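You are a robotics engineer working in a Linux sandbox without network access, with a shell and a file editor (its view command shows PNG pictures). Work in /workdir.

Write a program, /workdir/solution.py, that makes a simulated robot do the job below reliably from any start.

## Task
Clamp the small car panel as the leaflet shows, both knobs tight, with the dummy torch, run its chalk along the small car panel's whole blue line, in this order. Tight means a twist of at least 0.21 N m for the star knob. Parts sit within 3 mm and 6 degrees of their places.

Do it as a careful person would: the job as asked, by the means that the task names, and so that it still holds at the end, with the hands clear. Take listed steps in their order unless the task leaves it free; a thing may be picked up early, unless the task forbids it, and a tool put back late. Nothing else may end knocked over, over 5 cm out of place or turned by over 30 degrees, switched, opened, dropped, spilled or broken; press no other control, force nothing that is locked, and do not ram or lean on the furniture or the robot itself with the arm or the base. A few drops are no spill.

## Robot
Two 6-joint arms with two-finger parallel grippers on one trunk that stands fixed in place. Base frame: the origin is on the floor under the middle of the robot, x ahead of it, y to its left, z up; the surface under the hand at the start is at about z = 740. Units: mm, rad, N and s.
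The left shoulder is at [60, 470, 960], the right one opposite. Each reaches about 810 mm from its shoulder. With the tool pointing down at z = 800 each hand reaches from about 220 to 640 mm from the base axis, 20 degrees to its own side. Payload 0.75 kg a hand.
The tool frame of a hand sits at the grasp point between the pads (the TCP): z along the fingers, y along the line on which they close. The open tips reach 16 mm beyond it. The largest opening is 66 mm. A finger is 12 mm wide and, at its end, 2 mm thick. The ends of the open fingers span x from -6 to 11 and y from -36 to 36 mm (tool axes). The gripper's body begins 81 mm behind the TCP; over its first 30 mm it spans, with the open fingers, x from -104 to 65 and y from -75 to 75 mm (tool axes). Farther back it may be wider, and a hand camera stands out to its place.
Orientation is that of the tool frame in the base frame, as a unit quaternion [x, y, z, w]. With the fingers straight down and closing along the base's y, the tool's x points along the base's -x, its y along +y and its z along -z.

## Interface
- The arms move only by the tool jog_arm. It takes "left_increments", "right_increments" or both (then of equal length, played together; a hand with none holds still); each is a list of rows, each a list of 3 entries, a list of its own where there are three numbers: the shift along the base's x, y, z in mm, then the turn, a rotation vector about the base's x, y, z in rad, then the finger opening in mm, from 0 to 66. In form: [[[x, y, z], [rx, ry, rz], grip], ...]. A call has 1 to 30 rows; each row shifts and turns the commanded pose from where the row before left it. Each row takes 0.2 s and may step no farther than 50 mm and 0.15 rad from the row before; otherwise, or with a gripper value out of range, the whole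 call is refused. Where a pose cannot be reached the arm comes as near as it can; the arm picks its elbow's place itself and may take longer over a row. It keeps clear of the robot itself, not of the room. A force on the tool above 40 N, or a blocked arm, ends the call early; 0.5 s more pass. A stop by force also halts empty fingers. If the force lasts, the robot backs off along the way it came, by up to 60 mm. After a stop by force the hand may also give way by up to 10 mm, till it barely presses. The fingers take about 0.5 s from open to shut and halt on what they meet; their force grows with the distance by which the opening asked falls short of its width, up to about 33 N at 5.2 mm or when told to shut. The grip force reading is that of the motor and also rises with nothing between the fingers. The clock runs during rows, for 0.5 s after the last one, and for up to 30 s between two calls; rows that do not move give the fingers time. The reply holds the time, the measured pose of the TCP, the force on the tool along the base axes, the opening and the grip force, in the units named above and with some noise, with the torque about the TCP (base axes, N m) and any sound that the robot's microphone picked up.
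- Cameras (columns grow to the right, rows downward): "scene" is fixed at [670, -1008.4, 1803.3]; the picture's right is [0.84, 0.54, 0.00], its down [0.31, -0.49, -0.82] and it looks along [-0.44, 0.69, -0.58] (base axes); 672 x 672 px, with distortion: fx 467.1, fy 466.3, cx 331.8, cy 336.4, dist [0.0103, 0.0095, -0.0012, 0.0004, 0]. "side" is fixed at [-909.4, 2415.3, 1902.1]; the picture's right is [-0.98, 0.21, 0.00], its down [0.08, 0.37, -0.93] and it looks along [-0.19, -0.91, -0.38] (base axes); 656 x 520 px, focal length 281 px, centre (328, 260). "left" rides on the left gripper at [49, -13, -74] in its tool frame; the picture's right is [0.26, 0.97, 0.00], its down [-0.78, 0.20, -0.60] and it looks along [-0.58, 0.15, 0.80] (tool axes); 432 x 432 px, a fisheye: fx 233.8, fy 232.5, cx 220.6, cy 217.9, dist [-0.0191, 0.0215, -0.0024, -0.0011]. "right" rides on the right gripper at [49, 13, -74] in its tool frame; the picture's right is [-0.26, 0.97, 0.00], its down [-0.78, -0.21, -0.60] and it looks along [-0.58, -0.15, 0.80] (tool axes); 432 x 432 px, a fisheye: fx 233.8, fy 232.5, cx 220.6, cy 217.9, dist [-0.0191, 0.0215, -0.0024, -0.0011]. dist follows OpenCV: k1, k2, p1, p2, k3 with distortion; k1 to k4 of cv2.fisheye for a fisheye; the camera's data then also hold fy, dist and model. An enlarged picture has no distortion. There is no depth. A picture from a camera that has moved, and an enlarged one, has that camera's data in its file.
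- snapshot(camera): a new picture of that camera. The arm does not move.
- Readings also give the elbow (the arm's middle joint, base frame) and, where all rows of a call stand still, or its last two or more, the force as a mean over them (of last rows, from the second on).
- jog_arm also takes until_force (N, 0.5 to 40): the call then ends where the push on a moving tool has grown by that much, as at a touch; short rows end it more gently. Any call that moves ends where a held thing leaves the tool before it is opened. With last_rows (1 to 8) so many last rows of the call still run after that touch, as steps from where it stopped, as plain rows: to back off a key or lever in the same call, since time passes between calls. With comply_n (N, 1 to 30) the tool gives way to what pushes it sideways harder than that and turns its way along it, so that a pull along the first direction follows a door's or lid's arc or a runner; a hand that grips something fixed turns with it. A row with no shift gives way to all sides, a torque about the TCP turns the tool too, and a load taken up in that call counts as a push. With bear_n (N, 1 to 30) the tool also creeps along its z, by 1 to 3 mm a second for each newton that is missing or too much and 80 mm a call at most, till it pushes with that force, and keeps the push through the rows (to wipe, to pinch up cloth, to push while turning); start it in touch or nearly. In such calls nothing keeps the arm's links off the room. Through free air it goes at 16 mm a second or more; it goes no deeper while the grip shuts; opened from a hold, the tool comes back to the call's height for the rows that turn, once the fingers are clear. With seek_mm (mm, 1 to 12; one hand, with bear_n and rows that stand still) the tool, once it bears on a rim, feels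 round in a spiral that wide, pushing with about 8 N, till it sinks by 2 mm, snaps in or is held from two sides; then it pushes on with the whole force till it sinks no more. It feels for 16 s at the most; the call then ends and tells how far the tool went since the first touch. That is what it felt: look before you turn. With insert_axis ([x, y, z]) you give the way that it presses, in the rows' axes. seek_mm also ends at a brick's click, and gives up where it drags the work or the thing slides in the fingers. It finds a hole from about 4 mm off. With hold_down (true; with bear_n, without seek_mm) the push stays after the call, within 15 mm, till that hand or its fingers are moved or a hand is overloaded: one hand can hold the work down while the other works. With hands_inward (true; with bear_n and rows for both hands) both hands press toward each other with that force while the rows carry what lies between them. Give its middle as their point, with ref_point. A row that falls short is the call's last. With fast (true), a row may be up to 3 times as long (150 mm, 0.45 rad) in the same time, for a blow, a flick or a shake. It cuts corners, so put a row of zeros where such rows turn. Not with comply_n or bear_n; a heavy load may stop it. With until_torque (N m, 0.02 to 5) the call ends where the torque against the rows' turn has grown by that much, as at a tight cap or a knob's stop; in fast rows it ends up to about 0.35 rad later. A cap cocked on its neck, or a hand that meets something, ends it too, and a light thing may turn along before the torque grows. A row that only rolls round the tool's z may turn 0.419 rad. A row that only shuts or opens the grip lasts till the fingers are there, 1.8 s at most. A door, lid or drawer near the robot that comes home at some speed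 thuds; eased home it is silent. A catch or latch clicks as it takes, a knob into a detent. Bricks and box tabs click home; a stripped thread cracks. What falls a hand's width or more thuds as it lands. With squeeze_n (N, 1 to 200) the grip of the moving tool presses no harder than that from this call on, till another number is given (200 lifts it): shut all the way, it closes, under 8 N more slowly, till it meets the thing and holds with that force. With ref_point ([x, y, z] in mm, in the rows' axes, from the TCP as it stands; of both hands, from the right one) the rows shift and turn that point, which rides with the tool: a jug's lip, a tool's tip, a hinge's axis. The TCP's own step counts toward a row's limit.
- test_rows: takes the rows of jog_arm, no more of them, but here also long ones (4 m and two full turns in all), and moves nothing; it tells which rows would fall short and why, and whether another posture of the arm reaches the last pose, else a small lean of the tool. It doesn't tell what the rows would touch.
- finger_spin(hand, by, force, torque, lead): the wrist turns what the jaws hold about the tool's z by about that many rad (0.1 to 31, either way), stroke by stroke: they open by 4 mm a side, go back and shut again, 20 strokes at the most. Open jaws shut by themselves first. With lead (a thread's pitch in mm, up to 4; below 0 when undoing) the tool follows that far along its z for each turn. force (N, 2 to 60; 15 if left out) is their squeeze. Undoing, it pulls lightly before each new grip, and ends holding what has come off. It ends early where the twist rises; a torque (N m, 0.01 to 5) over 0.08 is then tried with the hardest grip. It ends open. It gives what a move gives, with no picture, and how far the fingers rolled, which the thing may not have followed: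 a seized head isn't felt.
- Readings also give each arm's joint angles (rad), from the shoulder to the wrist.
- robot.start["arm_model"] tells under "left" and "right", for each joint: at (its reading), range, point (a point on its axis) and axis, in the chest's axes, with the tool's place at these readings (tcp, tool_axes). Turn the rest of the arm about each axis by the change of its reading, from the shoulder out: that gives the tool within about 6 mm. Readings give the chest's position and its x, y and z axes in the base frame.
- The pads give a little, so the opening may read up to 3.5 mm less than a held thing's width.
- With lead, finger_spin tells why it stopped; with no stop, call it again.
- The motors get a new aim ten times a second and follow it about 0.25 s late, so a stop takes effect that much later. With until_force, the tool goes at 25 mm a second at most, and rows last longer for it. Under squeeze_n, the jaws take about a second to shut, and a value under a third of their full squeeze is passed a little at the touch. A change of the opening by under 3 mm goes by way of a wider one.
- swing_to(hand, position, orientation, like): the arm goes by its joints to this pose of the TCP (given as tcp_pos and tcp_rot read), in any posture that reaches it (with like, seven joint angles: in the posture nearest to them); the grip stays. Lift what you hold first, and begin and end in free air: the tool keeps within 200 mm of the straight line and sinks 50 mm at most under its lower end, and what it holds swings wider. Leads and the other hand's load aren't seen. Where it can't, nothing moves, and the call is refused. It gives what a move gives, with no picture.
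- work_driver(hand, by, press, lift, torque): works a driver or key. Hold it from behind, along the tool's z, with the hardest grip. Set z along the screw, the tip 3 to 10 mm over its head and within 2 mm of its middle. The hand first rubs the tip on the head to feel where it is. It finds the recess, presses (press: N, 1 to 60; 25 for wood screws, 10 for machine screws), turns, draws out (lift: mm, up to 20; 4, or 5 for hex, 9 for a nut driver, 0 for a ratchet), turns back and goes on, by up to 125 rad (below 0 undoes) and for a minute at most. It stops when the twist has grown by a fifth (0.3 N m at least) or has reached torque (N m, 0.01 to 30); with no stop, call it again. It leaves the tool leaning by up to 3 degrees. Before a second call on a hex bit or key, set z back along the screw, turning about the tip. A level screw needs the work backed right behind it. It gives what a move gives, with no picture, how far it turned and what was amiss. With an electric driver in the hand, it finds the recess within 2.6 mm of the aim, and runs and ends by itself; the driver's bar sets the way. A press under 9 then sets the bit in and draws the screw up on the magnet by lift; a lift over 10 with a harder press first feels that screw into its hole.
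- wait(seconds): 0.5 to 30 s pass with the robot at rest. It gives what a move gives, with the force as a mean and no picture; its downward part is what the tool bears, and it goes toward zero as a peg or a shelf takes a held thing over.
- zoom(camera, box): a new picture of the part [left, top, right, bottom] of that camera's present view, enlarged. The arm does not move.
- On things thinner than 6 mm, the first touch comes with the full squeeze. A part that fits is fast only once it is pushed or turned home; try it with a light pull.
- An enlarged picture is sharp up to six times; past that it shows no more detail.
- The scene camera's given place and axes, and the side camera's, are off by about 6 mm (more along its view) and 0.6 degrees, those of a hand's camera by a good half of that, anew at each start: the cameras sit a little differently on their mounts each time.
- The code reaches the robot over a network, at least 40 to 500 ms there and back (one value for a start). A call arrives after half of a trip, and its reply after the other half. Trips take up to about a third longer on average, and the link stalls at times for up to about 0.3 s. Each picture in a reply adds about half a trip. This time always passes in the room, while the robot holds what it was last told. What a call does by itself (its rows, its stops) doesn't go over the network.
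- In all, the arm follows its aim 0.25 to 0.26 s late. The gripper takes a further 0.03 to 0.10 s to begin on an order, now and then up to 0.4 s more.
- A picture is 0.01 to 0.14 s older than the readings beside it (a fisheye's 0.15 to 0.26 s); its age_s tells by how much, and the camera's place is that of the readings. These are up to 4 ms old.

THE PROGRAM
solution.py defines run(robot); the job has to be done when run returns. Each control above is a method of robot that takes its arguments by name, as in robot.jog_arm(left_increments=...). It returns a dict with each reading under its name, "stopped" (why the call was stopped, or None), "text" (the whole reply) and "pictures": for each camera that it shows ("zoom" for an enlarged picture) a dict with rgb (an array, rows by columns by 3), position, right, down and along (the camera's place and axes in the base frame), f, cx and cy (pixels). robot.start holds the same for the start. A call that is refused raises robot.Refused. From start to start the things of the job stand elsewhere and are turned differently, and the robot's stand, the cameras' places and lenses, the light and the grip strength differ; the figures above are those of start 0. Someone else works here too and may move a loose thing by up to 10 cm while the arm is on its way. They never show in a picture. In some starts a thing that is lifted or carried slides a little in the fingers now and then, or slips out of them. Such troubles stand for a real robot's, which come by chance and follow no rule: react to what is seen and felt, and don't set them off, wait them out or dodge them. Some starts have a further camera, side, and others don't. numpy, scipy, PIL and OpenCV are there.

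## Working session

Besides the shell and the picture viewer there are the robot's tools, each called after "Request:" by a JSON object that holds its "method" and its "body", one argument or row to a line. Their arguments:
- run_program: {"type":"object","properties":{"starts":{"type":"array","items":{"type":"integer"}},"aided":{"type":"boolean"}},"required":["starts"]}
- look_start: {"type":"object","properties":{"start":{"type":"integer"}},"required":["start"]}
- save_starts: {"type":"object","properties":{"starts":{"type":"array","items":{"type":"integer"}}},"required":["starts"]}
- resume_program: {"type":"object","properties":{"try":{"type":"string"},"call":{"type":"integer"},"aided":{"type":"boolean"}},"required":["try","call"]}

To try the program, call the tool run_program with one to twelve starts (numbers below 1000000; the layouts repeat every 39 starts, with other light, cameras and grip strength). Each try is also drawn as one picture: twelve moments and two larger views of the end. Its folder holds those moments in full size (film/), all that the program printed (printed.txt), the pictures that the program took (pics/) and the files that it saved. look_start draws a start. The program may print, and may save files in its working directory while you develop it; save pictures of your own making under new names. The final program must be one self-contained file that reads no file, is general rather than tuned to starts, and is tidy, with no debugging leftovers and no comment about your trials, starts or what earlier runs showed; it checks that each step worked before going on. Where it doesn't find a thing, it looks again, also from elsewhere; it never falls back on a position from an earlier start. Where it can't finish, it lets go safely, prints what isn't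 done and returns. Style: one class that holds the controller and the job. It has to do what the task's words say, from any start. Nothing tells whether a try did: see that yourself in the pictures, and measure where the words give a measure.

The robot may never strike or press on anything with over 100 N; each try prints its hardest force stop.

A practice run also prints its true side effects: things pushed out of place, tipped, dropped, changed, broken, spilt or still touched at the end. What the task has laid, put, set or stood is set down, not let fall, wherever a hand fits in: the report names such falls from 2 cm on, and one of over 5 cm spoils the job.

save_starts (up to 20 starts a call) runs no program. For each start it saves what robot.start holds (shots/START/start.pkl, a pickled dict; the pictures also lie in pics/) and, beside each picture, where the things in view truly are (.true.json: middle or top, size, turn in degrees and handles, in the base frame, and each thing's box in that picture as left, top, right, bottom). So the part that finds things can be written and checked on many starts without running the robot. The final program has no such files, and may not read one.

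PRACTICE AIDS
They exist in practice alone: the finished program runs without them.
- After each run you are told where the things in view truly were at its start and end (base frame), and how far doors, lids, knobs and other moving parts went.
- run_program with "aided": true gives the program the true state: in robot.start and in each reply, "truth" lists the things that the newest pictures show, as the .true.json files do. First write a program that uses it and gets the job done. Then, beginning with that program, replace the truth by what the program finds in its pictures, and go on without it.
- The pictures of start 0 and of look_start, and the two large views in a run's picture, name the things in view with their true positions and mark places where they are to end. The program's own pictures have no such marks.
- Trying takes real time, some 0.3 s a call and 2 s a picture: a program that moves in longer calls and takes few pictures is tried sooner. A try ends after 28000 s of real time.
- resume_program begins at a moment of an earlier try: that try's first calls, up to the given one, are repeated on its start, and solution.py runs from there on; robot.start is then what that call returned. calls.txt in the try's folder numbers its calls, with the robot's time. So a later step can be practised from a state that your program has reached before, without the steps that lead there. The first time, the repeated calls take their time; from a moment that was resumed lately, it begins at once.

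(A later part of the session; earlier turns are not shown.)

View /workdir/tmp/a.png

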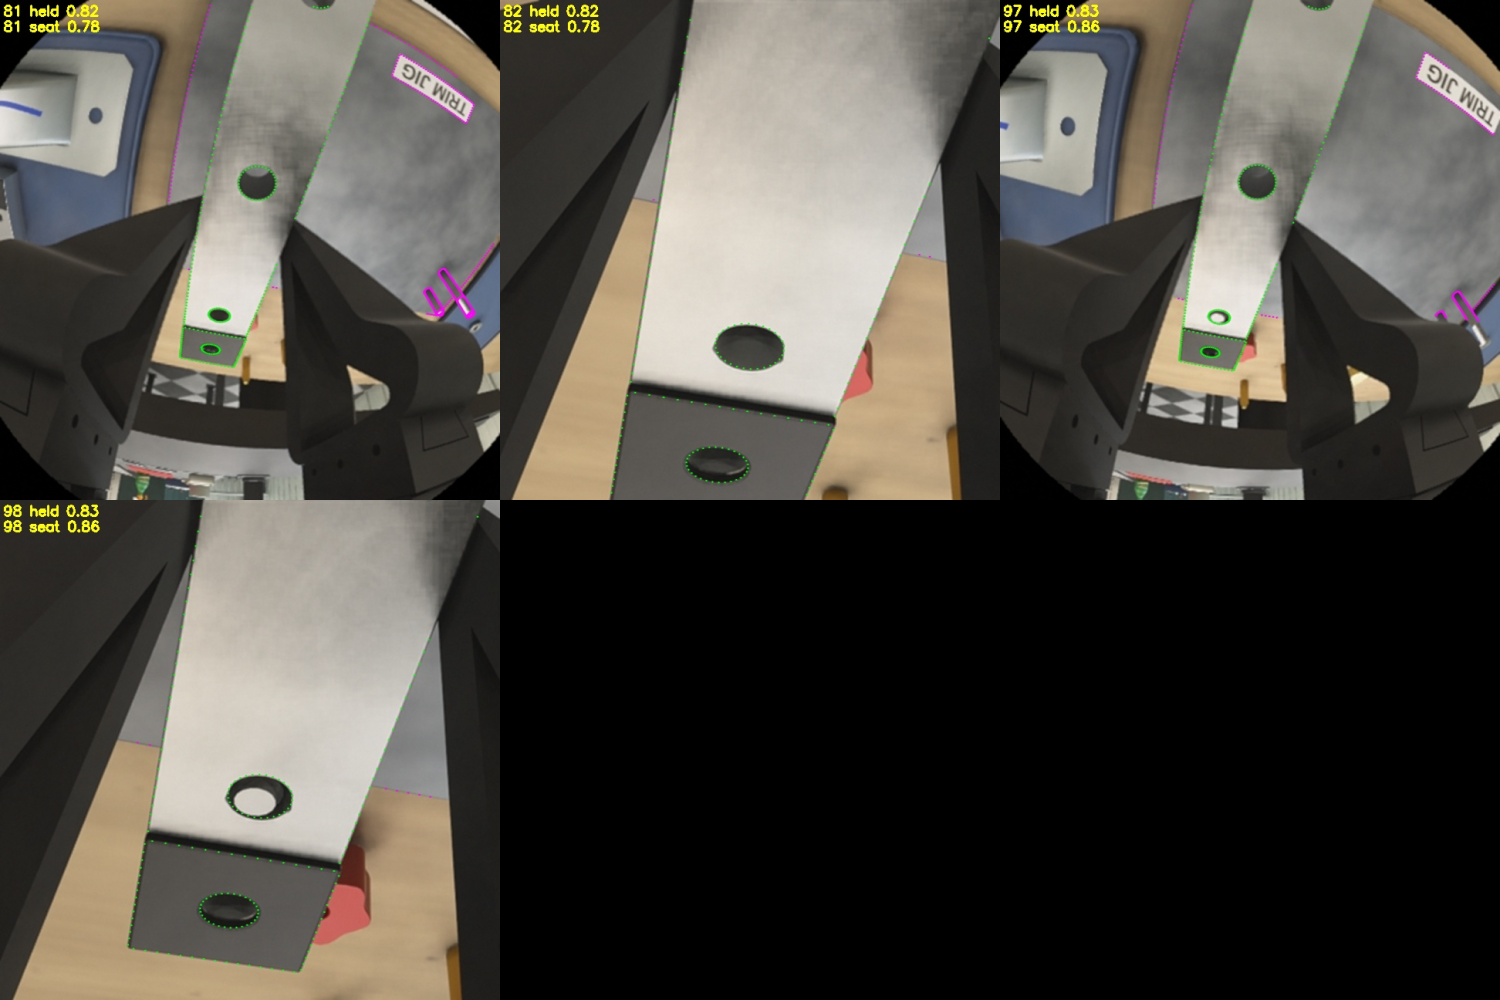

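```bash
cd /workdir && ls && cat build.sh && cat solution.py && cat dev/harness.py && wc -l src/*.py
```

```text
build.sh
dev
pics
runs
shots
solution.py
src
start0
tmp
tools
cd /workdir; cat src/[0-9]*.py > dev/job.py
import sys; sys.path.insert(0,'/workdir/dev')
from harness import *
def run(robot):
    j=begin(robot)
    steps(j,[('survey',j.survey)]+[(k,lambda k=k:j.mount(k[:-1])) for k in 'rail1 rail2 pin1 pin2 panel1 strap1 strap2 collar1 collar2 knob1'.split()])
import sys,os,pickle,time,traceback,json,glob
sys.path[:0]=['/workdir/dev','/workdir/tools']
import job
from job import *
from common import save,mosaic
cv2.setNumThreads(1)
class Proxy:
    def __init__(s,robot): s.r=robot; s.start=robot.start; s.Refused=robot.Refused; s.n=0; s.rgb=None; s.truth=[]
    def __getattr__(s,name):
        def call(**k):
            s.n+=1; o=getattr(s.r,name)(**k)
            if o.get('pictures'): s.rgb=list(o['pictures'].values())[0]['rgb']
            if o.get('truth'): s.truth=o['truth']
            if o.get('stopped'): print('   [%d] STOP'%s.n,name,o['stopped'])
            if o.get('sound') or o.get('sounds'): print('   [%d] SOUND'%s.n,o.get('sound') or o.get('sounds'))
            return o
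        return call
class Dev(Job):
    keep=True
    def trace(s,*w): print('%d %.0f'%(s.robot.n,s.readings['time']),*w)
    def picture(s,arm,box=None):
        p=Job.picture(s,arm,box); p.rgb=s.robot.rgb; p.n=s.robot.n; return p
    def show(s,tag,pictures,form,sight,screens):
        os.makedirs('dbg',exist_ok=True)
        for p in pictures:
            sc=648/p.rgb.shape[0]; f='dbg/%04d.jpg'%p.n
            im=getattr(p,'drawn',None)
            if im is None: im=p.drawn=cv2.resize(p.rgb,None,fx=sc,fy=sc,interpolation=cv2.INTER_CUBIC)
            for x,y in (visible(p,form,sight.pose,screens).pixels+0.5)*sc-0.5: cv2.circle(im,(int(round(x*16)),int(round(y*16))),9,(255,0,255) if tag=='seat' else (0,255,0),-1,cv2.LINE_AA,4)
            cv2.putText(im,'%d %s %.2f'%(p.n,tag,sight.score),(4,40 if tag=='seat' else 20),0,.6,(255,255,0),2)
            save(f,im)
        if s.keep:
            slim=[Bag(**{**vars(p),'image':None,'grain':None,'hues':None,'drawn':None,'screens':None}) for p in pictures]
            name=[k for k,v in SHAPES.items() if v is form]
            pickle.dump(dict(pictures=slim,kind=name[0] if name else 'assembly',sight=sight,things=s.things,jig=s.jig,truth=s.robot.truth),open('dbg/%04d_%s.pkl'%(pictures[0].n,tag),'wb'))
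    def mark(s,name):
        s.readings.update(s.robot.wait(seconds=0.5))
        pickle.dump((s.robot.n,{k:v for k,v in vars(s).items() if k not in('robot','room','cands')}),open('mark_%s.pkl'%name,'wb'))
        print('MARK',name,'call',s.robot.n,file=sys.__stdout__); s.trace('MARK',name,'real %.0f cpu %.0f'%(time.time()-T0,time.process_time()))
def begin(robot,state=None):
    global T0; T0=time.time()
    sys.stdout=open('log.txt','w',buffering=1); np.set_printoptions(precision=1,suppress=True,linewidth=200)
    p=Proxy(robot)
    if state is None: return Dev(p)
    j=Dev.__new__(Dev); p.n,d=pickle.load(open('/workdir/runs/'+state,'rb')); vars(j).update(d); j.robot=p
    j.room=np.dstack([depth(j.heights<j.table+step) for step in TERRACES])
    print('resume: time',robot.start.get('time'),'saved',j.readings['time'])
    return j
def steps(j,todo):
    try:
        for name,f in todo: f(); j.mark(name)
    except Exception: traceback.print_exc(file=sys.stdout); print(traceback.format_exc().splitlines()[-1],file=sys.__stdout__); j.mark('error')
  190 src/1_geom.py
  219 src/2_shapes.py
  161 src/3_vision.py
  122 src/4_maps.py
  119 src/5_motion.py
   84 src/6_calib.py
  122 src/7_find.py
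  103 src/8_plan.py
  320 src/90_hands.py
 1440 total
```

```bash
cd /workdir && cat src/1_geom.py src/2_shapes.py
```

```text
"""Clamp the small car panel in the trim jig, then chalk its blue line.

Lengths are in mm and angles in rad. A pose is a 4 x 4 matrix; most helpers also take stacks of poses.
"""
from types import SimpleNamespace as Bag

import cv2
import numpy as np
from scipy.spatial import ConvexHull
from scipy.spatial.transform import Rotation

X, Y, Z = range(3)
norm = np.linalg.norm
inv = np.linalg.inv


# ---------------------------------------------------------------- poses

def shift(x=0.0, y=0.0, z=0.0):
    point = np.stack(np.broadcast_arrays(x, y, z), -1)
    pose = np.tile(np.eye(4), point.shape[:-1] + (1, 1))
    pose[..., :3, 3] = point
    return pose


def turn(axis, angle):
    pose = np.tile(np.eye(4), np.shape(angle) + (1, 1))
    i, j = (axis + 1) % 3, (axis + 2) % 3
    pose[..., i, i] = pose[..., j, j] = np.cos(angle)
    pose[..., j, i] = np.sin(angle)
    pose[..., i, j] = -np.sin(angle)
    return pose


def twist(six):
    """The pose of a shift and a rotation vector."""
    pose = shift(*six[:3])
    pose[:3, :3] = Rotation.from_rotvec(six[3:]).as_matrix()
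    return pose


def untwist(pose):
    return np.r_[pose[:3, 3], Rotation.from_matrix(pose[:3, :3]).as_rotvec()]


def gap(start, end):
    """The shift and the turn, in base axes, that lead from one pose to another."""
    return np.r_[end[:3, 3] - start[:3, 3], untwist(end @ inv(start))[3:]]


def nudged(pose, six):
    """The pose after a shift and a turn about its own origin, both in base axes."""
    return shift(*pose[:3, 3]) @ twist(six) @ shift(*-pose[:3, 3]) @ pose


def apply(pose, points):
    points = np.asarray(points, float)
    origin = pose[..., :3, 3] if points.ndim == 1 else pose[..., None, :3, 3]
    return points @ np.swapaxes(pose[..., :3, :3], -1, -2) + origin


def heading(pose):
    return np.arctan2(pose[..., 1, 0], pose[..., 0, 0])


def lean(pose):
    return np.arccos(np.clip(pose[..., 2, 2], -1, 1))


def upright(pose):
    return shift(*pose[:3, 3]) @ turn(Z, heading(pose))


def spread(slide, swing, frame=np.eye(4)):
    """The covariance of a pose that may slide along and swing about the axes of a frame."""
    axes = frame[:3, :3]
    lever = np.block([[axes, np.cross(frame[:3, 3], axes.T).T], [np.zeros((3, 3)), axes]])
    return lever @ np.diag(np.r_[np.ones(3) * slide, np.ones(3) * swing] ** 2) @ lever.T


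def grid(*axes):
    return [values.ravel() for values in np.meshgrid(*axes, indexing='ij')]


def around(count):
    return np.arange(count) * 2 * np.pi / count


# ---------------------------------------------------------------- arms

UPPER_ARM, FOREARM, HAND = 305.85, 300.0, 199.7
PINCH = shift(3.4, 0, 14.5)  # where the fingertips meet, in the tool frame
OPEN = 66.0
FLAWS = [0.018, 0.012, 0.012, 0.04, 0.04, 0.045, 0.02, 0.04]  # usual sizes of what joint_error takes


def forward(arm, joints):
    """The tool pose for waist, shoulder, elbow, forearm roll, wrist pitch and wrist roll."""
    q = np.moveaxis(joints, -1, 0)
    return (shift(*arm.shoulder) @ turn(Z, q[0]) @ turn(Y, q[1]) @ shift(z=UPPER_ARM) @ turn(Y, q[2])
            @ shift(z=FOREARM) @ turn(Z, q[3]) @ turn(Y, q[4]) @ turn(Z, q[5]) @ shift(z=HAND))


def wrist(arm, tool):
    return apply(tool, [0, 0, -HAND]) - arm.shoulder


def inverse(arm, tool):
    """The joints for a tool pose; beyond its reach the arm points straight at it."""
    x, y, z = np.moveaxis(wrist(arm, tool), -1, 0)
    bend = np.arccos(np.clip((x * x + y * y + z * z - UPPER_ARM ** 2 - FOREARM ** 2) / (2 * UPPER_ARM * FOREARM), -1, 1))
    waist = np.arctan2(y, x)
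    dip = np.arctan2(np.hypot(x, y), z) - np.arctan2(FOREARM * np.sin(bend), UPPER_ARM + FOREARM * np.cos(bend))
    rest = turn(Y, -dip - bend) @ turn(Z, -waist) @ tool
    return np.stack([waist, dip, bend, np.arctan2(rest[..., 1, 2], rest[..., 0, 2]), lean(rest),
                     np.arctan2(rest[..., 2, 1], -rest[..., 2, 0])], -1)


def levers(joints):
    """How far the wrist stands out from the shoulder and from the elbow, in metres."""
    outer = FOREARM * np.sin(joints[..., 1] + joints[..., 2]) / 1000
    return UPPER_ARM * np.sin(joints[..., 1]) / 1000 + outer, outer


def joint_error(flaws, joints):
    """True minus read joints: six offsets, and the give of shoulder and elbow under their load."""
    error = flaws[..., :6] + 0 * joints
    error[..., 1:3] += flaws[..., 6:] * np.stack(levers(joints), -1)
    return error


def true_tool(arm, read, flaws):
    joints = inverse(arm, read)
    return forward(arm, joints + joint_error(flaws, joints))


def motor_joints(arm, tool):
    """The joint readings at which the tool truly has this pose."""
    joints = inverse(arm, tool)
    return joints - joint_error(arm.flaws, joints)


def lead(joints, sense, load):
    """How far each motor's aim must lie ahead of a joint that moves in this sense, for weight and friction."""
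    inner, outer = levers(joints)
    weight = np.array([0, (0.045 + load / 265) * inner, 0.0105 + load / 130 * outer, 0, 0.003, 0])
    friction = np.array([0.004, 0.002 + 0.026 * inner, 0.002 + 0.028 * outer, 0, 0, 0])
    return friction * sense - weight


def facing(arm, point, tilt, side=0.0, roll=0.0):
    """A tool pose at a point with the fingers down, tilted away from the shoulder."""
    waist = np.arctan2(point[1] - arm.shoulder[1], point[0] - arm.shoulder[0])
    return shift(*point) @ turn(Z, waist) @ turn(Y, np.pi - tilt) @ turn(X, side) @ turn(Z, roll)


def strain(arm, tool):
    """How awkward tool poses are for an arm; infinite where it cannot work."""
    q = np.abs(np.moveaxis(inverse(arm, tool), -1, 0))
    place = wrist(arm, tool)
    total = 0.0
    for value, easy, limit in ((norm(place, axis=-1), 550, 598), (-norm(place[..., :2], axis=-1), -230, -150),
                               (q[1], 1.3, 1.39), (q[3], 1.0, 2.2), (-q[4], -0.5, -0.2), (q[4], 1.5, 2.0),
                               (q[5], 2.3, 2.9)):
        excess = np.maximum(value - easy, 0) / (limit - easy)
        total = total + np.where(excess < 1, excess ** 2, np.inf)
    return total


def within_reach(arm, tool, limit=595.0):
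    place = wrist(arm, tool)
    return shift(*place * min(limit / norm(place) - 1, 0)) @ tool


def hand_balls(opening):
    """Balls (x, y, z, radius) in the tool frame that cover a hand, with a margin round its body."""
    balls = [(50, 0, -92, 30), (-60, 0, -114, 32), (-86, 0, -114, 31), (0, 0, -150, 50), (0, 0, -200, 55)]
    balls += [(x, y, -102, 30) for x in (-12, 12) for y in (-55, -20, 20, 55)]
    for xs, y, z, radius in (((-1, 3.4, 8), 1, 15, 1.2), ((-3, 9), 3, 7, 3), ((-4, 9), 5.5, -3, 5),
                             ((-7, 10), 9, -17, 8), ((-8, 14), 14, -42, 14), ((-10, 16), 22, -65, 22)):
        balls += [(x, side * (opening / 2 + y), z, radius) for x in xs for side in (-1, 1)]
    return np.array(balls)


def forearm_points(arm, tools):
    joints = inverse(arm, tools)
    joints[..., 3:] = 0
    return apply(forward(arm, joints), [[0, 0, -HAND - back] for back in (60, 120, 180)])


# ---------------------------------------------------------------- shapes
# A shape has edges that show in a picture, cones whose outline shows, and convex solids that hide and block.

def circle(x, y, radius, count):
    return np.c_[x + radius * np.cos(around(count)), y + radius * np.sin(around(count))]


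def box(x0, x1, y0, y1):
    return np.array([[x0, y0], [x1, y0], [x1, y1], [x0, y1]], float)


def level(outline, z):
    return np.c_[outline, np.full(len(outline), z)]


def edge(points, step=1.0):
    pieces = []
        marks = np.linspace(a, b, max(round(norm(np.subtract(a, b)) / step), 1) + 1)
        pieces += [('edge', piece) for piece in zip(marks, marks[1:])]
    return pieces


def rim(outline, z, step=1.0):
    return edge(level(np.vstack([outline, outline[:1]]), z), step)


def ring(x, y, z, radius):
    count = int(12 + 4 * radius)
    return rim(circle(x, y, radius / np.cos(np.pi / count), count), z, 5)


def solid(*layers):
    return [('solid', np.vstack(layers))]


def cone(x, y, z0, z1, r0, r1):
    return [('cone', (x, y, z0, z1, r0, r1))] + solid(level(circle(x, y, r0, 14), z0), level(circle(x, y, r1, 14), z1))


def prism(outline, z0, z1, step=1.0):
    uprights = [piece for x, y in outline for piece in edge([(x, y, z0), (x, y, z1)], step)]
    return rim(outline, z0, step) + rim(outline, z1, step) + uprights + solid(level(outline, z0), level(outline, z1))


def shape(pieces):
    edges, cones, solids = ([data for kind, data in pieces if kind == wanted] for wanted in ('edge', 'cone', 'solid'))
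    corners = np.vstack(solids)
    middle = (corners.min(0) + corners.max(0)) / 2
    return Bag(edges=np.reshape(edges, (-1, 2, 3)), cones=cones, hulls=solids, corners=corners, middle=middle,
               radius=norm(corners - middle, axis=1).max(),
               solids=[np.unique(ConvexHull(points).equations.round(5), axis=0) for points in solids])


def merged(solids):
    """One shape from upright (shape, pose) pairs."""
    pieces = []
    for form, pose in solids:
        pieces += [('edge', piece) for piece in apply(pose, form.edges)]
        pieces += [('solid', apply(pose, corners)) for corners in form.hulls]
        pieces += [('cone', (*apply(pose, [x, y, z0]), z1 + pose[Z, 3], r0, r1)) for x, y, z0, z1, r0, r1 in form.cones]
    return shape(pieces)


def finger_shape(opening):
    pieces = []
    for side in (-1, 1):
        def placed(points):
            return (np.array(points) + [0, opening / 2, 0]) * [1, side, 1]
        tip = placed([[-12.3, 2.9, -15], [-1.6, 0, 16.1], [8.3, 0, 16.1], [8.3, 1.7, 16.1], [14.75, 14.9, -15],
                      [14.75, 2.9, -15], [-1.6, 1.7, 16.1], [-12.3, 14.9, -15]])
        waist = placed(level(box(-19, 21.5, 4.5, 23), -40))
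        pieces += edge(tip[:5], 1.5) + solid(tip) + solid(tip[tip[:, 2] < 0], waist)
        pieces += solid(waist, placed(level(box(-23, 30, 5, 26), -48)), placed(level(box(-23, 29, 5, 26), -62)),
                        placed(level(box(-23, 23, 5, 26), -90)))
    return shape(pieces)


PLATE, RAIL_X, DOWEL_Y, PIN_Y, STUD_Y, POST_Y, STUD_TOP = 15.0, 102.0, -74.8, -15.0, 47.2, 73.2, 72.8


def jig_shape():
    pieces = prism(box(-149.5, 149.5, -104.6, 104.6), 0, PLATE, 3) + rim(box(-35.25, 35.25, -95.4, -78.7), PLATE, 2)
    for x in (-RAIL_X, RAIL_X):
        for y, top, taper, tip in ((DOWEL_Y, 27, 3, 1.8), (POST_Y, 48, 3, 1.8), (STUD_Y, STUD_TOP, 0.9, 3.05)):
            pieces += cone(x, y, PLATE, top - taper, 3.95, 3.95)
            pieces += ring(x, y, PLATE, 3.95) + ring(x, y, top - taper, 3.95) + ring(x, y, top, tip)
        pieces += ring(x, STUD_Y, 53.3, 3.95)
    return shape(pieces)


def rail_shape():
    heel = box(-15, 15, 59.5, 89)
    return shape(prism(box(-15, 15, -89, 89), 0, 20, 2) + rim(heel, 22, 2) + solid(level(heel, 20), level(heel, 22))
                 + ring(0, -74, 20, 4.7) + ring(0, -14.3, 20, 5.6) + ring(0, 48, 20, 4.7) + ring(0, 74, 22, 4.7))


def pin_shape():
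    return shape(cone(0, 0, 0, 28, 5, 5) + cone(0, 0, 28, 36, 5, 2) + ring(0, 0, 0, 5) + ring(0, 0, 28, 5)
                 + ring(0, 0, 36, 2))


def blue_line(count):
    """Points along the panel's blue line, and the dome's normal at each."""
    x = np.linspace(-66.2, 66.2, count)
    normals = np.c_[72.6 * x / 70 ** 2, 0 * x, 1 + 0 * x]
    return np.c_[x, 11 * np.sin(np.pi * x / 66.2), 52.4 - 36.3 * (x / 70) ** 2], normals / norm(normals, axis=1)[:, None]


def panel_shape():
    half = np.array([[-115, -45], [115, -45], [124, -36], [124, 36]])
    flange = np.vstack([half, -half])
    line, normals = blue_line(70)
    across = np.cross(np.gradient(line, axis=0), normals)
    across *= 2 / norm(across, axis=1)[:, None]
    x, y = grid(np.linspace(-82, 82, 11), [-27, 27])
    return shape(rim(flange, 2, 2) + rim(box(-82.15, 82.15, -28, 28), 2, 3) + edge(line + across, 9)
                 + edge(line - across, 9) + ring(-RAIL_X, 0, 2, 5.9) + ring(RAIL_X, 0, 2, 5.9)
                 + solid(level(flange, 0), level(flange, 2)) + solid(np.c_[x, y, 50 - 48 * (x / 82) ** 2]))


def strap_shape():
    outline = np.array([[-4.9, -41.5], [4.9, -41.5], [12, -28.6], [12, 41.5], [-12, 41.5], [-12, -28.6]])
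    return shape(prism(outline, 0, 12, 1.5) + ring(0, 1.6, 12, 4.7) + ring(0, 27.6, 12, 4.7))


def collar_shape():
    return shape(cone(0, 0, 0, 7.3, 11, 11) + ring(0, 0, 0, 11) + ring(0, 0, 7.3, 11) + ring(0, 0, 8, 10.3)
                 + ring(0, 0, 8, 5.2))


def knob_shape():
    star = circle(0, 0, 15.4 + 1.25 * np.cos(6 * around(96)), 96)
    pieces = rim(star, 10, 5) + rim(star, 23, 5) + ring(0, 0, 23, 4.45) + cone(0, 0, 0, 10, 7.7, 7.7) + ring(0, 0, 0, 7.7)
    for outline in [circle(0, 0, 14.1, 12)] + [star[np.r_[-4:5:2, 44:53:2] + 16 * lobe] for lobe in range(3)]:
        pieces += solid(level(outline, 10), level(outline, 23))
    return shape(pieces)


def torch_shape():
    return shape(cone(0, 0, 60, 128.5, 12.5, 12.5) + ring(0, 0, 128.5, 12.5) + ring(0, 0, 130, 11)
                 + ring(0, 0, 111.5, 12.5) + ring(0, 0, 121.4, 12.5)
                 + solid(level(circle(0, 0, 4, 8), 0), level(circle(0, 0, 12, 8), 60)))


def holder_shape():
    return shape(cone(0, 0, 0, 60, 18, 18) + ring(0, 0, 0, 18) + ring(0, 0, 60, 18) + ring(0, 0, 60, 14))


SHAPES = dict(jig=jig_shape(), rail=rail_shape(), pin=pin_shape(), panel=panel_shape(), strap=strap_shape(),
              collar=collar_shape(), knob=knob_shape(), torch=torch_shape(), holder=holder_shape())


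# ---------------------------------------------------------------- parts

def stance(size, height, period=2 * np.pi, rest=np.eye(4)):
    """A way for a part to rest: the size and height of its coloured patch, and the turn that leaves it the same."""
    return Bag(size=size, height=height, period=period, rest=rest)


def lying(height, middle):
    return shift(-middle, 0, height) @ turn(Y, np.pi / 2)


# The first stance of a part is the upright one; from each other one it can be put in the one before.
PARTS = dict(panel=Bag(count=1, colour='grey', stances=[stance((248, 90), 3, np.pi)]),
             torch=Bag(count=1, colour='amber', stances=[stance((36, 36), 116, 0)]),
             rail=Bag(count=2, colour='grey', stances=[stance((32, 178), 13)]),
             strap=Bag(count=2, colour='yellow', stances=[stance((24, 80), 8)]),
             knob=Bag(count=2, colour='red', stances=[stance((32, 32), 17, np.pi / 3)]),
             pin=Bag(count=2, colour='gold', stances=[stance((16, 16), 17, 0), stance((36, 12), 5, rest=lying(5, 17))]),
             collar=Bag(count=2, colour='grey', stances=[stance((20, 20), 6, 0)]))

# How each part is held: the width between the fingertips, where they may meet, their headings, how far the hand may
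# lean sideways, how many turns of the part hold alike, and its weight (N).
ACROSS = [np.pi / 2, -np.pi / 2]
HOLDS = dict(panel=Bag(width=56, points=[(x, 0, 26) for x in (0, -35, 35)], yaws=[0], side=0.2, spins=2, weight=1.5),
             torch=Bag(width=25, points=[(0, 0, 98)], yaws=[0], side=0, spins=24, weight=0.7),
             rail=Bag(width=30, points=[(0, y, 12) for y in (5, -25, 35)], yaws=ACROSS, side=0.3, spins=1, weight=2.7),
             strap=Bag(width=24, points=[(0, y, 7) for y in (3, -17, 23)], yaws=ACROSS, side=0.3, spins=1, weight=0.6),
             knob=Bag(width=32, points=[(0, 0, 16)], yaws=[0], side=0.3, spins=24, weight=0.2),
             pin=Bag(width=10, points=[(0, 0, 24)], yaws=[0], side=0.2, spins=24, weight=0.2),
             collar=Bag(width=22, points=[(0, 0, 5)], yaws=[0], side=0.12, spins=24, weight=0.2))

# Where each part sits on the jig (on its +x side), the height where it first meets its guide, and that hole's y.
SEATS = dict(rail=Bag(place=(RAIL_X, -0.8, PLATE), entry=STUD_TOP, hole=48),
             pin=Bag(place=(RAIL_X, PIN_Y, PLATE), entry=35, hole=0),
             panel=Bag(place=(0, PIN_Y, 35), entry=51, hole=0),
             strap=Bag(place=(RAIL_X, 45.6, 37), entry=STUD_TOP, hole=1.6),
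             collar=Bag(place=(RAIL_X, STUD_Y, 49), entry=STUD_TOP, hole=0),
             knob=Bag(place=(RAIL_X, STUD_Y, STUD_TOP - 1), entry=STUD_TOP, hole=0))
RELAY_COST = 2.5


def grips(kind, leaning):
    """The tool poses, in a part's frame, that can hold it, and the cost of each."""
    hold = HOLDS[kind]
    sides = np.unique(hold.side * leaning * np.linspace(-1, 1, 5))
    index, yaw, side, tilt = grid(range(len(hold.points)), hold.yaws, sides, around(52))
    poses = shift(*np.array(hold.points)[index].T) @ turn(Z, yaw) @ turn(X, side) @ turn(Y, np.pi - tilt) @ inv(PINCH)
    return poses, 0.4 * (index > 0) + (side / 0.12) ** 2


def spins(kind):
    return turn(Z, around(HOLDS[kind].spins))


def gape(kind):
    """The opening with which the fingers go round a part."""
    return min(OPEN, HOLDS[kind].width + 12)


def settled(thing):
    """A loose thing's pose, put level unless it plainly leans."""
    rest = PARTS[thing.kind].stances[thing.stance].rest
    place = thing.pose @ inv(rest)
    return thing.pose if lean(place) > 0.06 else upright(place) @ rest
```

```bash
cd /workdir && cat src/90_hands.py
```

```text
    # ------------------------------------------------------------ going about

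    def travel(self, arm, goal, rests=2):
        """Take a hand to a pose, with the other arm out of its way."""
        for other in self.arms:
            if other is not arm and not other.parked:
                self.park(other)
        arm.parked = False
        for _ in range(2):
            stopped = self.follow(arm, self.route(arm, goal), 35 if arm.held is None else 25, rests)
            if not stopped:
                return
        raise RuntimeError(f'the {arm.name} arm was stopped on its way: {stopped}')

    def park(self, arm):
        self.follow(arm, self.route(arm, self.rest_pose(arm)))
        self.swing(arm, self.rest_pose(arm))
        arm.parked = True

    def look_at(self, arm, point, height, tilt, side=0.0, roll=0.0):
        """A picture of a point on the bench, taken with the hand at a height over it."""
        for tilt in np.arange(tilt, 1.1, 0.05):
            pose = facing(arm, [*point[:2], self.table], tilt, side, roll)
            pose = pose @ shift(z=height / pose[2, 2])
            if norm(wrist(arm, pose)) < 585:
                break
        arm.grip = OPEN
        self.travel(arm, within_reach(arm, pose))
        return self.picture(arm)

    def sweep(self, arm, roll=0.0):
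        return [self.look_at(arm, [x, y * arm.side], 225, tilt, roll=roll) for x, y, tilt in
                ((340, 480, 0), (580, 500, 0.3), (580, 240, 0.3), (500, 30, 0.35), (340, 0, 0.2), (340, 240, 0.1))]

    def survey(self):
        """Look over the bench, learn how the arms and their cameras truly stand, and find the parts."""
        pictures = []
        for arm in self.arms:
            self.swing(arm, self.rest_pose(arm))
            arm.parked = True
        for arm in self.arms:
            views, tips = self.sweep(arm), []
            for opening in (24, 45, OPEN):
                self.set_grip(arm, opening)
                tips.append(self.picture(arm, [*(views[0].centre - [95, 107]), *(views[0].centre + [95, 83])]))
            self.find_mount(arm, views + tips)
            rolls = [1.2, -1.2]
            while self.jig is None and not self.find_jig([self.register(view) for view in views]):
                if not rolls:
                    raise RuntimeError('the trim jig is nowhere to be seen')
                views += self.sweep(arm, rolls.pop())
            for view in sorted(views, key=lambda view: -self.view_of(view, 'jig', self.jig)):
                self.calibrate(view)
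            for angles in ((0.45, -0.3, -2.2), (0.6, 0.35, -1.1), (0.45, 0, 0), (0.6, -0.35, 1.1), (0.45, 0.3, 2.2)):
                views.append(self.look_at(arm, self.jig[:3, 3], 205, *angles))
                self.calibrate(views[-1])
            self.learn_colours(arm, [self.register(view) for view in views[-5:]])
            pictures += views
        self.map_ground([self.register(picture) for picture in pictures])
        self.take_stock(pictures)

    # ------------------------------------------------------------ fine moves

    def pressure(self, arm):
        """The upward force on a hand, and how far the hand stands above its commanded place."""
        return np.array([self.reading(arm, 'ft_force')[Z], self.read_tool(arm)[Z, 3] - arm.command[Z, 3]])

    def nudge(self, arm, *steps):
        return self.send(arm, shift(*np.cumsum(steps, 0).T) @ arm.command)

    def bearings(self, arm):
        """The axes that point outward from an arm's shoulder, across, and up."""
        return turn(Z, inverse(arm, self.tool(arm))[0])[:3, :3]

    def hover(self, arm, pose):
        """Go to a pose nearby, arriving from above, so that friction holds the joints as it does on the way down."""
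        self.follow(arm, [motor_joints(arm, within_reach(arm, shift(z=z) @ pose, 601)) for z in (8, 4, 2, 0)], 12, 2)

    def rise(self, arm, height, pace=8.0):
        self.follow(arm, [motor_joints(arm, within_reach(arm, shift(z=z) @ self.tool(arm), 601))
                          for z in np.linspace(0, height, int(height / pace) + 2)[1:]], rests=1)

    def lower(self, arm, point, goal, step=3.0, force=3.0, gate=0.0, tolerance=0.8):
        """Bring a point of the hand down to a goal, steering by the readings. False if something holds it up.

        It waits at the gate, a height over the goal, till it is in line. Friction makes each reversal costly, so
        small misses against the last direction are let be, and larger ones get a kick.
        """
        axes = self.bearings(arm)
        free, waits = [self.pressure(arm)], 0
        for _ in range(60):
            miss = (goal - apply(self.tool(arm), point)) @ axes
            load = self.pressure(arm) - np.median(free, 0)
            self.trace('  lower', miss, load, self.reading(arm, 'ft_force') @ axes)  #DBG
            if load[0] > force and load[1] > 1.5:
                return False
            if miss[Z] > -0.6:
                return True
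            if load[0] < 1.5:
                free.append(self.pressure(arm))
            against = miss[:2] * arm.heading < 0
            move = np.clip(0.7 * miss[:2], -2, 2) + against * np.sign(miss[:2]) * [1.0, 2.0]
            move *= ~against | (np.abs(miss[:2]) > tolerance)
            arm.heading = np.where(np.abs(move) > 0.3, np.sign(move), arm.heading)
            drop = min(step, -miss[Z])
            if np.abs(miss[:2]).max() > tolerance and waits < 7 and -miss[Z] - gate < drop:
                drop, waits = max(-miss[Z] - gate, 0), waits + 1
            if self.nudge(arm, axes @ [*move, -drop]):
                break
        return False

    # ------------------------------------------------------------ taking things

    def forget(self, thing):
        self.things = [other for other in self.things if other is not thing]

    def mind_load(self, arm):
        """Raise LookupError if the held thing has left the fingers."""
        if arm.held is not None and self.reading(arm, 'width') < 0.55 * HOLDS[arm.held.kind].width:
            thing, arm.held = arm.held, None
            self.forget(thing)
            self.clue = arm, apply(self.tool(arm), PINCH[:3, 3])
            raise LookupError(f'the {thing.kind} left the fingers')

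    def recover(self, kind):
        """Look for what is missing: first round the last clue, then all over the bench."""
        pictures = []
        for angles in ((0.1, 0, 0), (0.3, 0.3, 1.3), (0.3, -0.3, -1.3)) if self.clue else ():
            if self.missing(kind):
                pictures.append(self.look_at(*self.clue, 190, *angles))
                self.take_stock(pictures)
        self.clue = None
        for roll, arm in ((roll, arm) for roll in (0.9, -0.9) for arm in sorted(self.arms, key=lambda arm: arm.parked)):
            if self.missing(kind):
                self.take_stock(self.sweep(arm, roll))

    def locate(self, arm, thing, reach):
        """Look at a loose thing from close by and correct its pose. Raises LookupError if it is not there."""
        form, way = SHAPES[thing.kind], PARTS[thing.kind].stances[thing.stance]
        picture = self.picture(arm)
        screens = self.screens(picture, self.middle(thing), thing)
        sight = self.spot(picture, thing, reach, 0.4 * reach / form.radius, screens)
        self.show('locate', [picture], form, sight, screens)  #DBG
        if form.radius < 50:
            zoom = self.close_up(picture, apply(sight.pose, form.middle), form.radius + 8)
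            doubt = spread(2, [0.03, 0.03, 0.05 if way.period else 0.001], inv(way.rest))
            sight = fit([picture, zoom], form, sight.pose, doubt, (1.5, 1, 0.6, 0.35), screens)
            self.show('locate', [zoom], form, sight, screens)  #DBG
        self.trace('locate', thing.kind, round(sight.score, 2), gap(thing.pose, sight.pose) * [1, 1, 1, 57, 57, 57])  #DBG
        if sight.score < 0.45:
            self.forget(thing)
            self.clue = arm, self.middle(thing)
            raise LookupError(f'the {thing.kind} is not where it was')
        thing.pose = sight.pose

    def pick(self, plan):
        arm, thing = plan.arm, plan.thing
        pinch = apply(plan.hold, PINCH[:3, 3])
        clear = apply(thing.pose, SHAPES[thing.kind].corners)[:, Z].max() - apply(thing.pose, pinch)[Z]
        arm.grip = gape(thing.kind)
        self.travel(arm, within_reach(arm, shift(z=clear + 40) @ settled(thing) @ plan.hold))
        self.locate(arm, thing, 12)
        self.hover(arm, shift(z=clear + 11) @ settled(thing) @ plan.hold)
        self.locate(arm, thing, 4)
        goal = apply(thing.pose, pinch)
        self.lower(arm, PINCH[:3, 3], goal, step=5, gate=clear + 2, tolerance=1.4)
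        if apply(self.tool(arm), PINCH[:3, 3])[Z] - goal[Z] > min(clear - 1, 4):
            thing.failed.append(settled(thing) @ plan.hold)
            self.rise(arm, 30)
            raise LookupError(f'the fingers were held up beside the {thing.kind}')
        self.set_grip(arm, 0)
        arm.held, arm.in_hand = thing, inv(self.tool(arm)) @ thing.pose
        self.trace('gripped', self.reading(arm, 'width'), untwist(plan.hold @ arm.in_hand) * [1, 1, 1, 57, 57, 57])  #DBG
        arm.in_hand = shift(y=-apply(arm.in_hand, pinch)[Y]) @ arm.in_hand
        self.rise(arm, 75 if thing.kind == 'torch' else 20, 6)
        self.check_hold(arm, [self.picture(arm)], 1.5)

    def check_hold(self, arm, pictures, play=1.0):
        """See how the held thing lies in the fingers."""
        kind, guess = arm.held.kind, self.tool(arm) @ arm.in_hand
        doubt = spread(play * np.array([1.5, 0.6, 1.5]), play * np.array([0.04, 0.08, 0.04]), inv(arm.in_hand) @ PINCH)
        if not PARTS[kind].stances[0].period:
            doubt = inv(inv(doubt) + np.diag([0, 0, 0, 0, 0, 1e6]))
        screens = self.screens(pictures[0], guess[:3, 3])
        sight = fit(pictures, SHAPES[kind], guess, doubt, np.geomspace(1 + 2 * play, 0.2, 7), screens)
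        self.show('held', pictures, SHAPES[kind], sight, screens)  #DBG
        self.trace('held', kind, round(sight.score, 2), gap(guess, sight.pose) * [1, 1, 1, 57, 57, 57], 'w', self.reading(arm, 'width'))  #DBG
        arm.in_hand = inv(self.tool(arm)) @ sight.pose
        return sight.score

    # ------------------------------------------------------------ placing things

    def assembly(self):
        """The jig with what sits on it, as one shape."""
        return merged([(SHAPES['jig'], np.eye(4))]
                      + [(SHAPES[thing.kind], thing.seat) for thing in self.things if thing.seat is not None])

    def vantage(self, arm, pose, point):
        """A pose near a given one from which the held thing leaves the best view of a point of the jig."""
        assembly, best = self.assembly(), (np.inf, pose)
        for radius, angle in zip(*grid((20, 45), around(8))):
            tool = shift(radius * np.cos(angle), radius * np.sin(angle)) @ pose
            if strain(arm, tool) > 2 or self.gaps(arm, tool[None], self.hand(arm), self.table).min() < 8:
                continue
            view = Bag(**{**vars(arm.sample), 'pose': tool @ arm.mount,
                          'screens': [(finger_shape(self.reading(arm, 'width')), tool)]})
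            bits = visible(view, assembly, self.jig, [(SHAPES[arm.held.kind], tool @ arm.in_hand)])
            bits.points -= point
            slope = drift(view, bits, self.jig @ shift(*point))[1]
            weight = bits.weight / (1 + (norm(bits.points, axis=1) / 60) ** 2)
            doubt = inv(slope.T @ (slope * weight[:, None]) + inv(spread(3, 0.012)))
            best = min(best, (np.trace(doubt[:3, :3]) * (30 + radius), tool), key=lambda option: option[0])
        return best[1]

    def sight_seat(self, arm, point, play=1.0):
        """See the held thing and the jig in the same pictures, round a point of the jig."""
        wide = self.picture(arm)
        pictures = [wide, self.close_up(wide, apply(self.jig, point), 36)]
        self.check_hold(arm, pictures)
        screens = [(SHAPES[arm.held.kind], self.tool(arm) @ arm.in_hand)]
        sight = fit(pictures, self.assembly(), self.jig, spread(3 * play, 0.012 * play, shift(*point)),
                    np.geomspace(1 + 3 * play, 0.3, 6), screens)
        self.show('seat', pictures, self.assembly(), sight, screens)  #DBG
        self.trace('jig', round(sight.score, 2), gap(self.jig @ shift(*point), sight.pose @ shift(*point)) * [1, 1, 1, 57, 57, 57])  #DBG
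        self.jig = sight.pose

    def let_go(self, arm):
        thing, arm.held = arm.held, None
        thing.pose = self.tool(arm) @ arm.in_hand
        self.set_grip(arm, gape(thing.kind))
        self.rise(arm, 45)

    def set_down(self, arm, pose):
        thing = arm.held
        self.travel(arm, shift(z=22) @ pose @ inv(arm.in_hand))
        self.check_hold(arm, [self.picture(arm)])
        self.hover(arm, shift(z=10) @ pose @ inv(arm.in_hand))
        self.lower(arm, arm.in_hand[:3, 3], pose[:3, 3] - [0, 0, 4], force=2, tolerance=3)
        self.let_go(arm)

    def insert(self, arm, seat):
        thing, fitting = arm.held, SEATS[arm.held.kind]
        hole = np.array([0, fitting.hole, 0])
        mouth = np.r_[apply(seat, hole)[:2], fitting.entry]

        def above(height):
            return self.jig @ shift(z=fitting.entry - seat[Z, 3] + height) @ seat @ inv(arm.in_hand)

        self.travel(arm, self.vantage(arm, above(24), mouth))
        self.sight_seat(arm, mouth)
        self.hover(arm, above(12))
        self.sight_seat(arm, mouth + [0, 0, 10], 0.15)
        if self.lower(arm, apply(arm.in_hand, hole), apply(self.jig, mouth - [0, 0, 4]), step=2.5, gate=7):
            self.lower(arm, apply(arm.in_hand, hole), apply(self.jig @ seat, hole - [0, 0, 3]), step=5, tolerance=1.3)
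        miss = untwist(inv(self.jig @ seat) @ self.tool(arm) @ arm.in_hand)
        self.trace('inserted', thing.kind, miss * [1, 1, 1, 57, 57, 57])  #DBG
        self.sight_seat(arm, apply(inv(self.jig) @ self.tool(arm) @ arm.in_hand, hole + [0, 0, 8]), 0.4)
        miss = untwist(inv(self.jig @ seat) @ self.tool(arm) @ arm.in_hand)
        self.trace('inserted', thing.kind, miss * [1, 1, 1, 57, 57, 57])  #DBG
        return miss[Z] < 3

    def inspect(self, arm, thing, seat):
        """Where a released thing is, in the jig's frame."""
        form = SHAPES[thing.kind]
        wide = self.picture(arm)
        pictures = [wide, self.close_up(wide, apply(self.jig @ seat, form.middle), form.radius + 20)]
        jig = fit(pictures, self.assembly(), self.jig, spread(1.5, 0.006, seat), (2.5, 1.5, 1, 0.5, 0.3),
                  [(form, self.jig @ seat)])
        self.show('seat', pictures, self.assembly(), jig, [(form, self.jig @ seat)])  #DBG
        self.jig = jig.pose
        screens = [(self.assembly(), self.jig)]
        doubt = spread(2, [0.04, 0.04, 0.04 if PARTS[thing.kind].stances[0].period else 0.001])
        sight = fit(pictures, form, self.jig @ seat, doubt, (3, 2, 1, 0.5, 0.3), screens)
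        self.show('part', pictures, form, sight, screens)  #DBG
        self.trace('inspect', thing.kind, round(jig.score, 2), round(sight.score, 2), gap(seat, inv(self.jig) @ sight.pose) * [1, 1, 1, 57, 57, 57])  #DBG
        return inv(self.jig) @ sight.pose

    def choose(self, things, targets, rise):
        for leaning in (False, True):
            plan = min((self.plan(thing, targets, rise, leaning) for thing in things), key=lambda plan: plan.cost)
            if plan.cost < 8:
                break
        if not np.isfinite(plan.cost):
            raise RuntimeError(f'no hand can bring the {plan.thing.kind} to its place')
        self.trace('== plan', plan.thing.kind, plan.arm.name, round(plan.cost, 1), 'tilt', round(np.degrees(-np.arcsin(plan.hold[2, 0]))), round(plan.hold[2, 1], 2), plan.thing.pose[:3, 3], plan.goal[:3, 3], plan.direct)  #DBG
        return plan

    def mount(self, kind):
        """Put one part of a kind in a free seat on the jig."""
        fitting = SEATS[kind]
        seats = [shift(*np.multiply(fitting.place, [side, 1, 1])) for side in (1, -1)[:PARTS[kind].count]]
        taken = [thing.seat[X, 3] for thing in self.things if thing.kind == kind and thing.seat is not None]
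        seats = np.concatenate([seat @ spins(kind) for seat in seats if all(abs(seat[X, 3] - x) > 50 for x in taken)])
        for _ in range(8):
            try:
                self.recover(kind)
                loose = [thing for thing in self.things if thing.kind == kind and thing.seat is None]
                if not loose:
                    raise RuntimeError(f'a {kind} is nowhere to be seen')
                plan = self.choose(loose, self.jig @ seats, fitting.entry - fitting.place[Z] + 12)
                seat = upright(inv(self.jig) @ plan.goal)
                self.pick(plan)
                if not plan.direct:
                    self.set_down(plan.arm, plan.goal)
                    continue
                if not self.insert(plan.arm, seat):
                    raise RuntimeError('insert')
                if kind == 'knob':
                    return
                self.let_go(plan.arm)
                plan.thing.seat = upright(self.inspect(plan.arm, plan.thing, seat))
                plan.thing.seat[Z, 3] = seat[Z, 3]
                return
            except LookupError as trouble:
                print(f'{trouble}; trying again')
        raise RuntimeError(f'a {kind} would not go to its place')

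    def show(self, *data):  #DBG
        pass  #DBG
```

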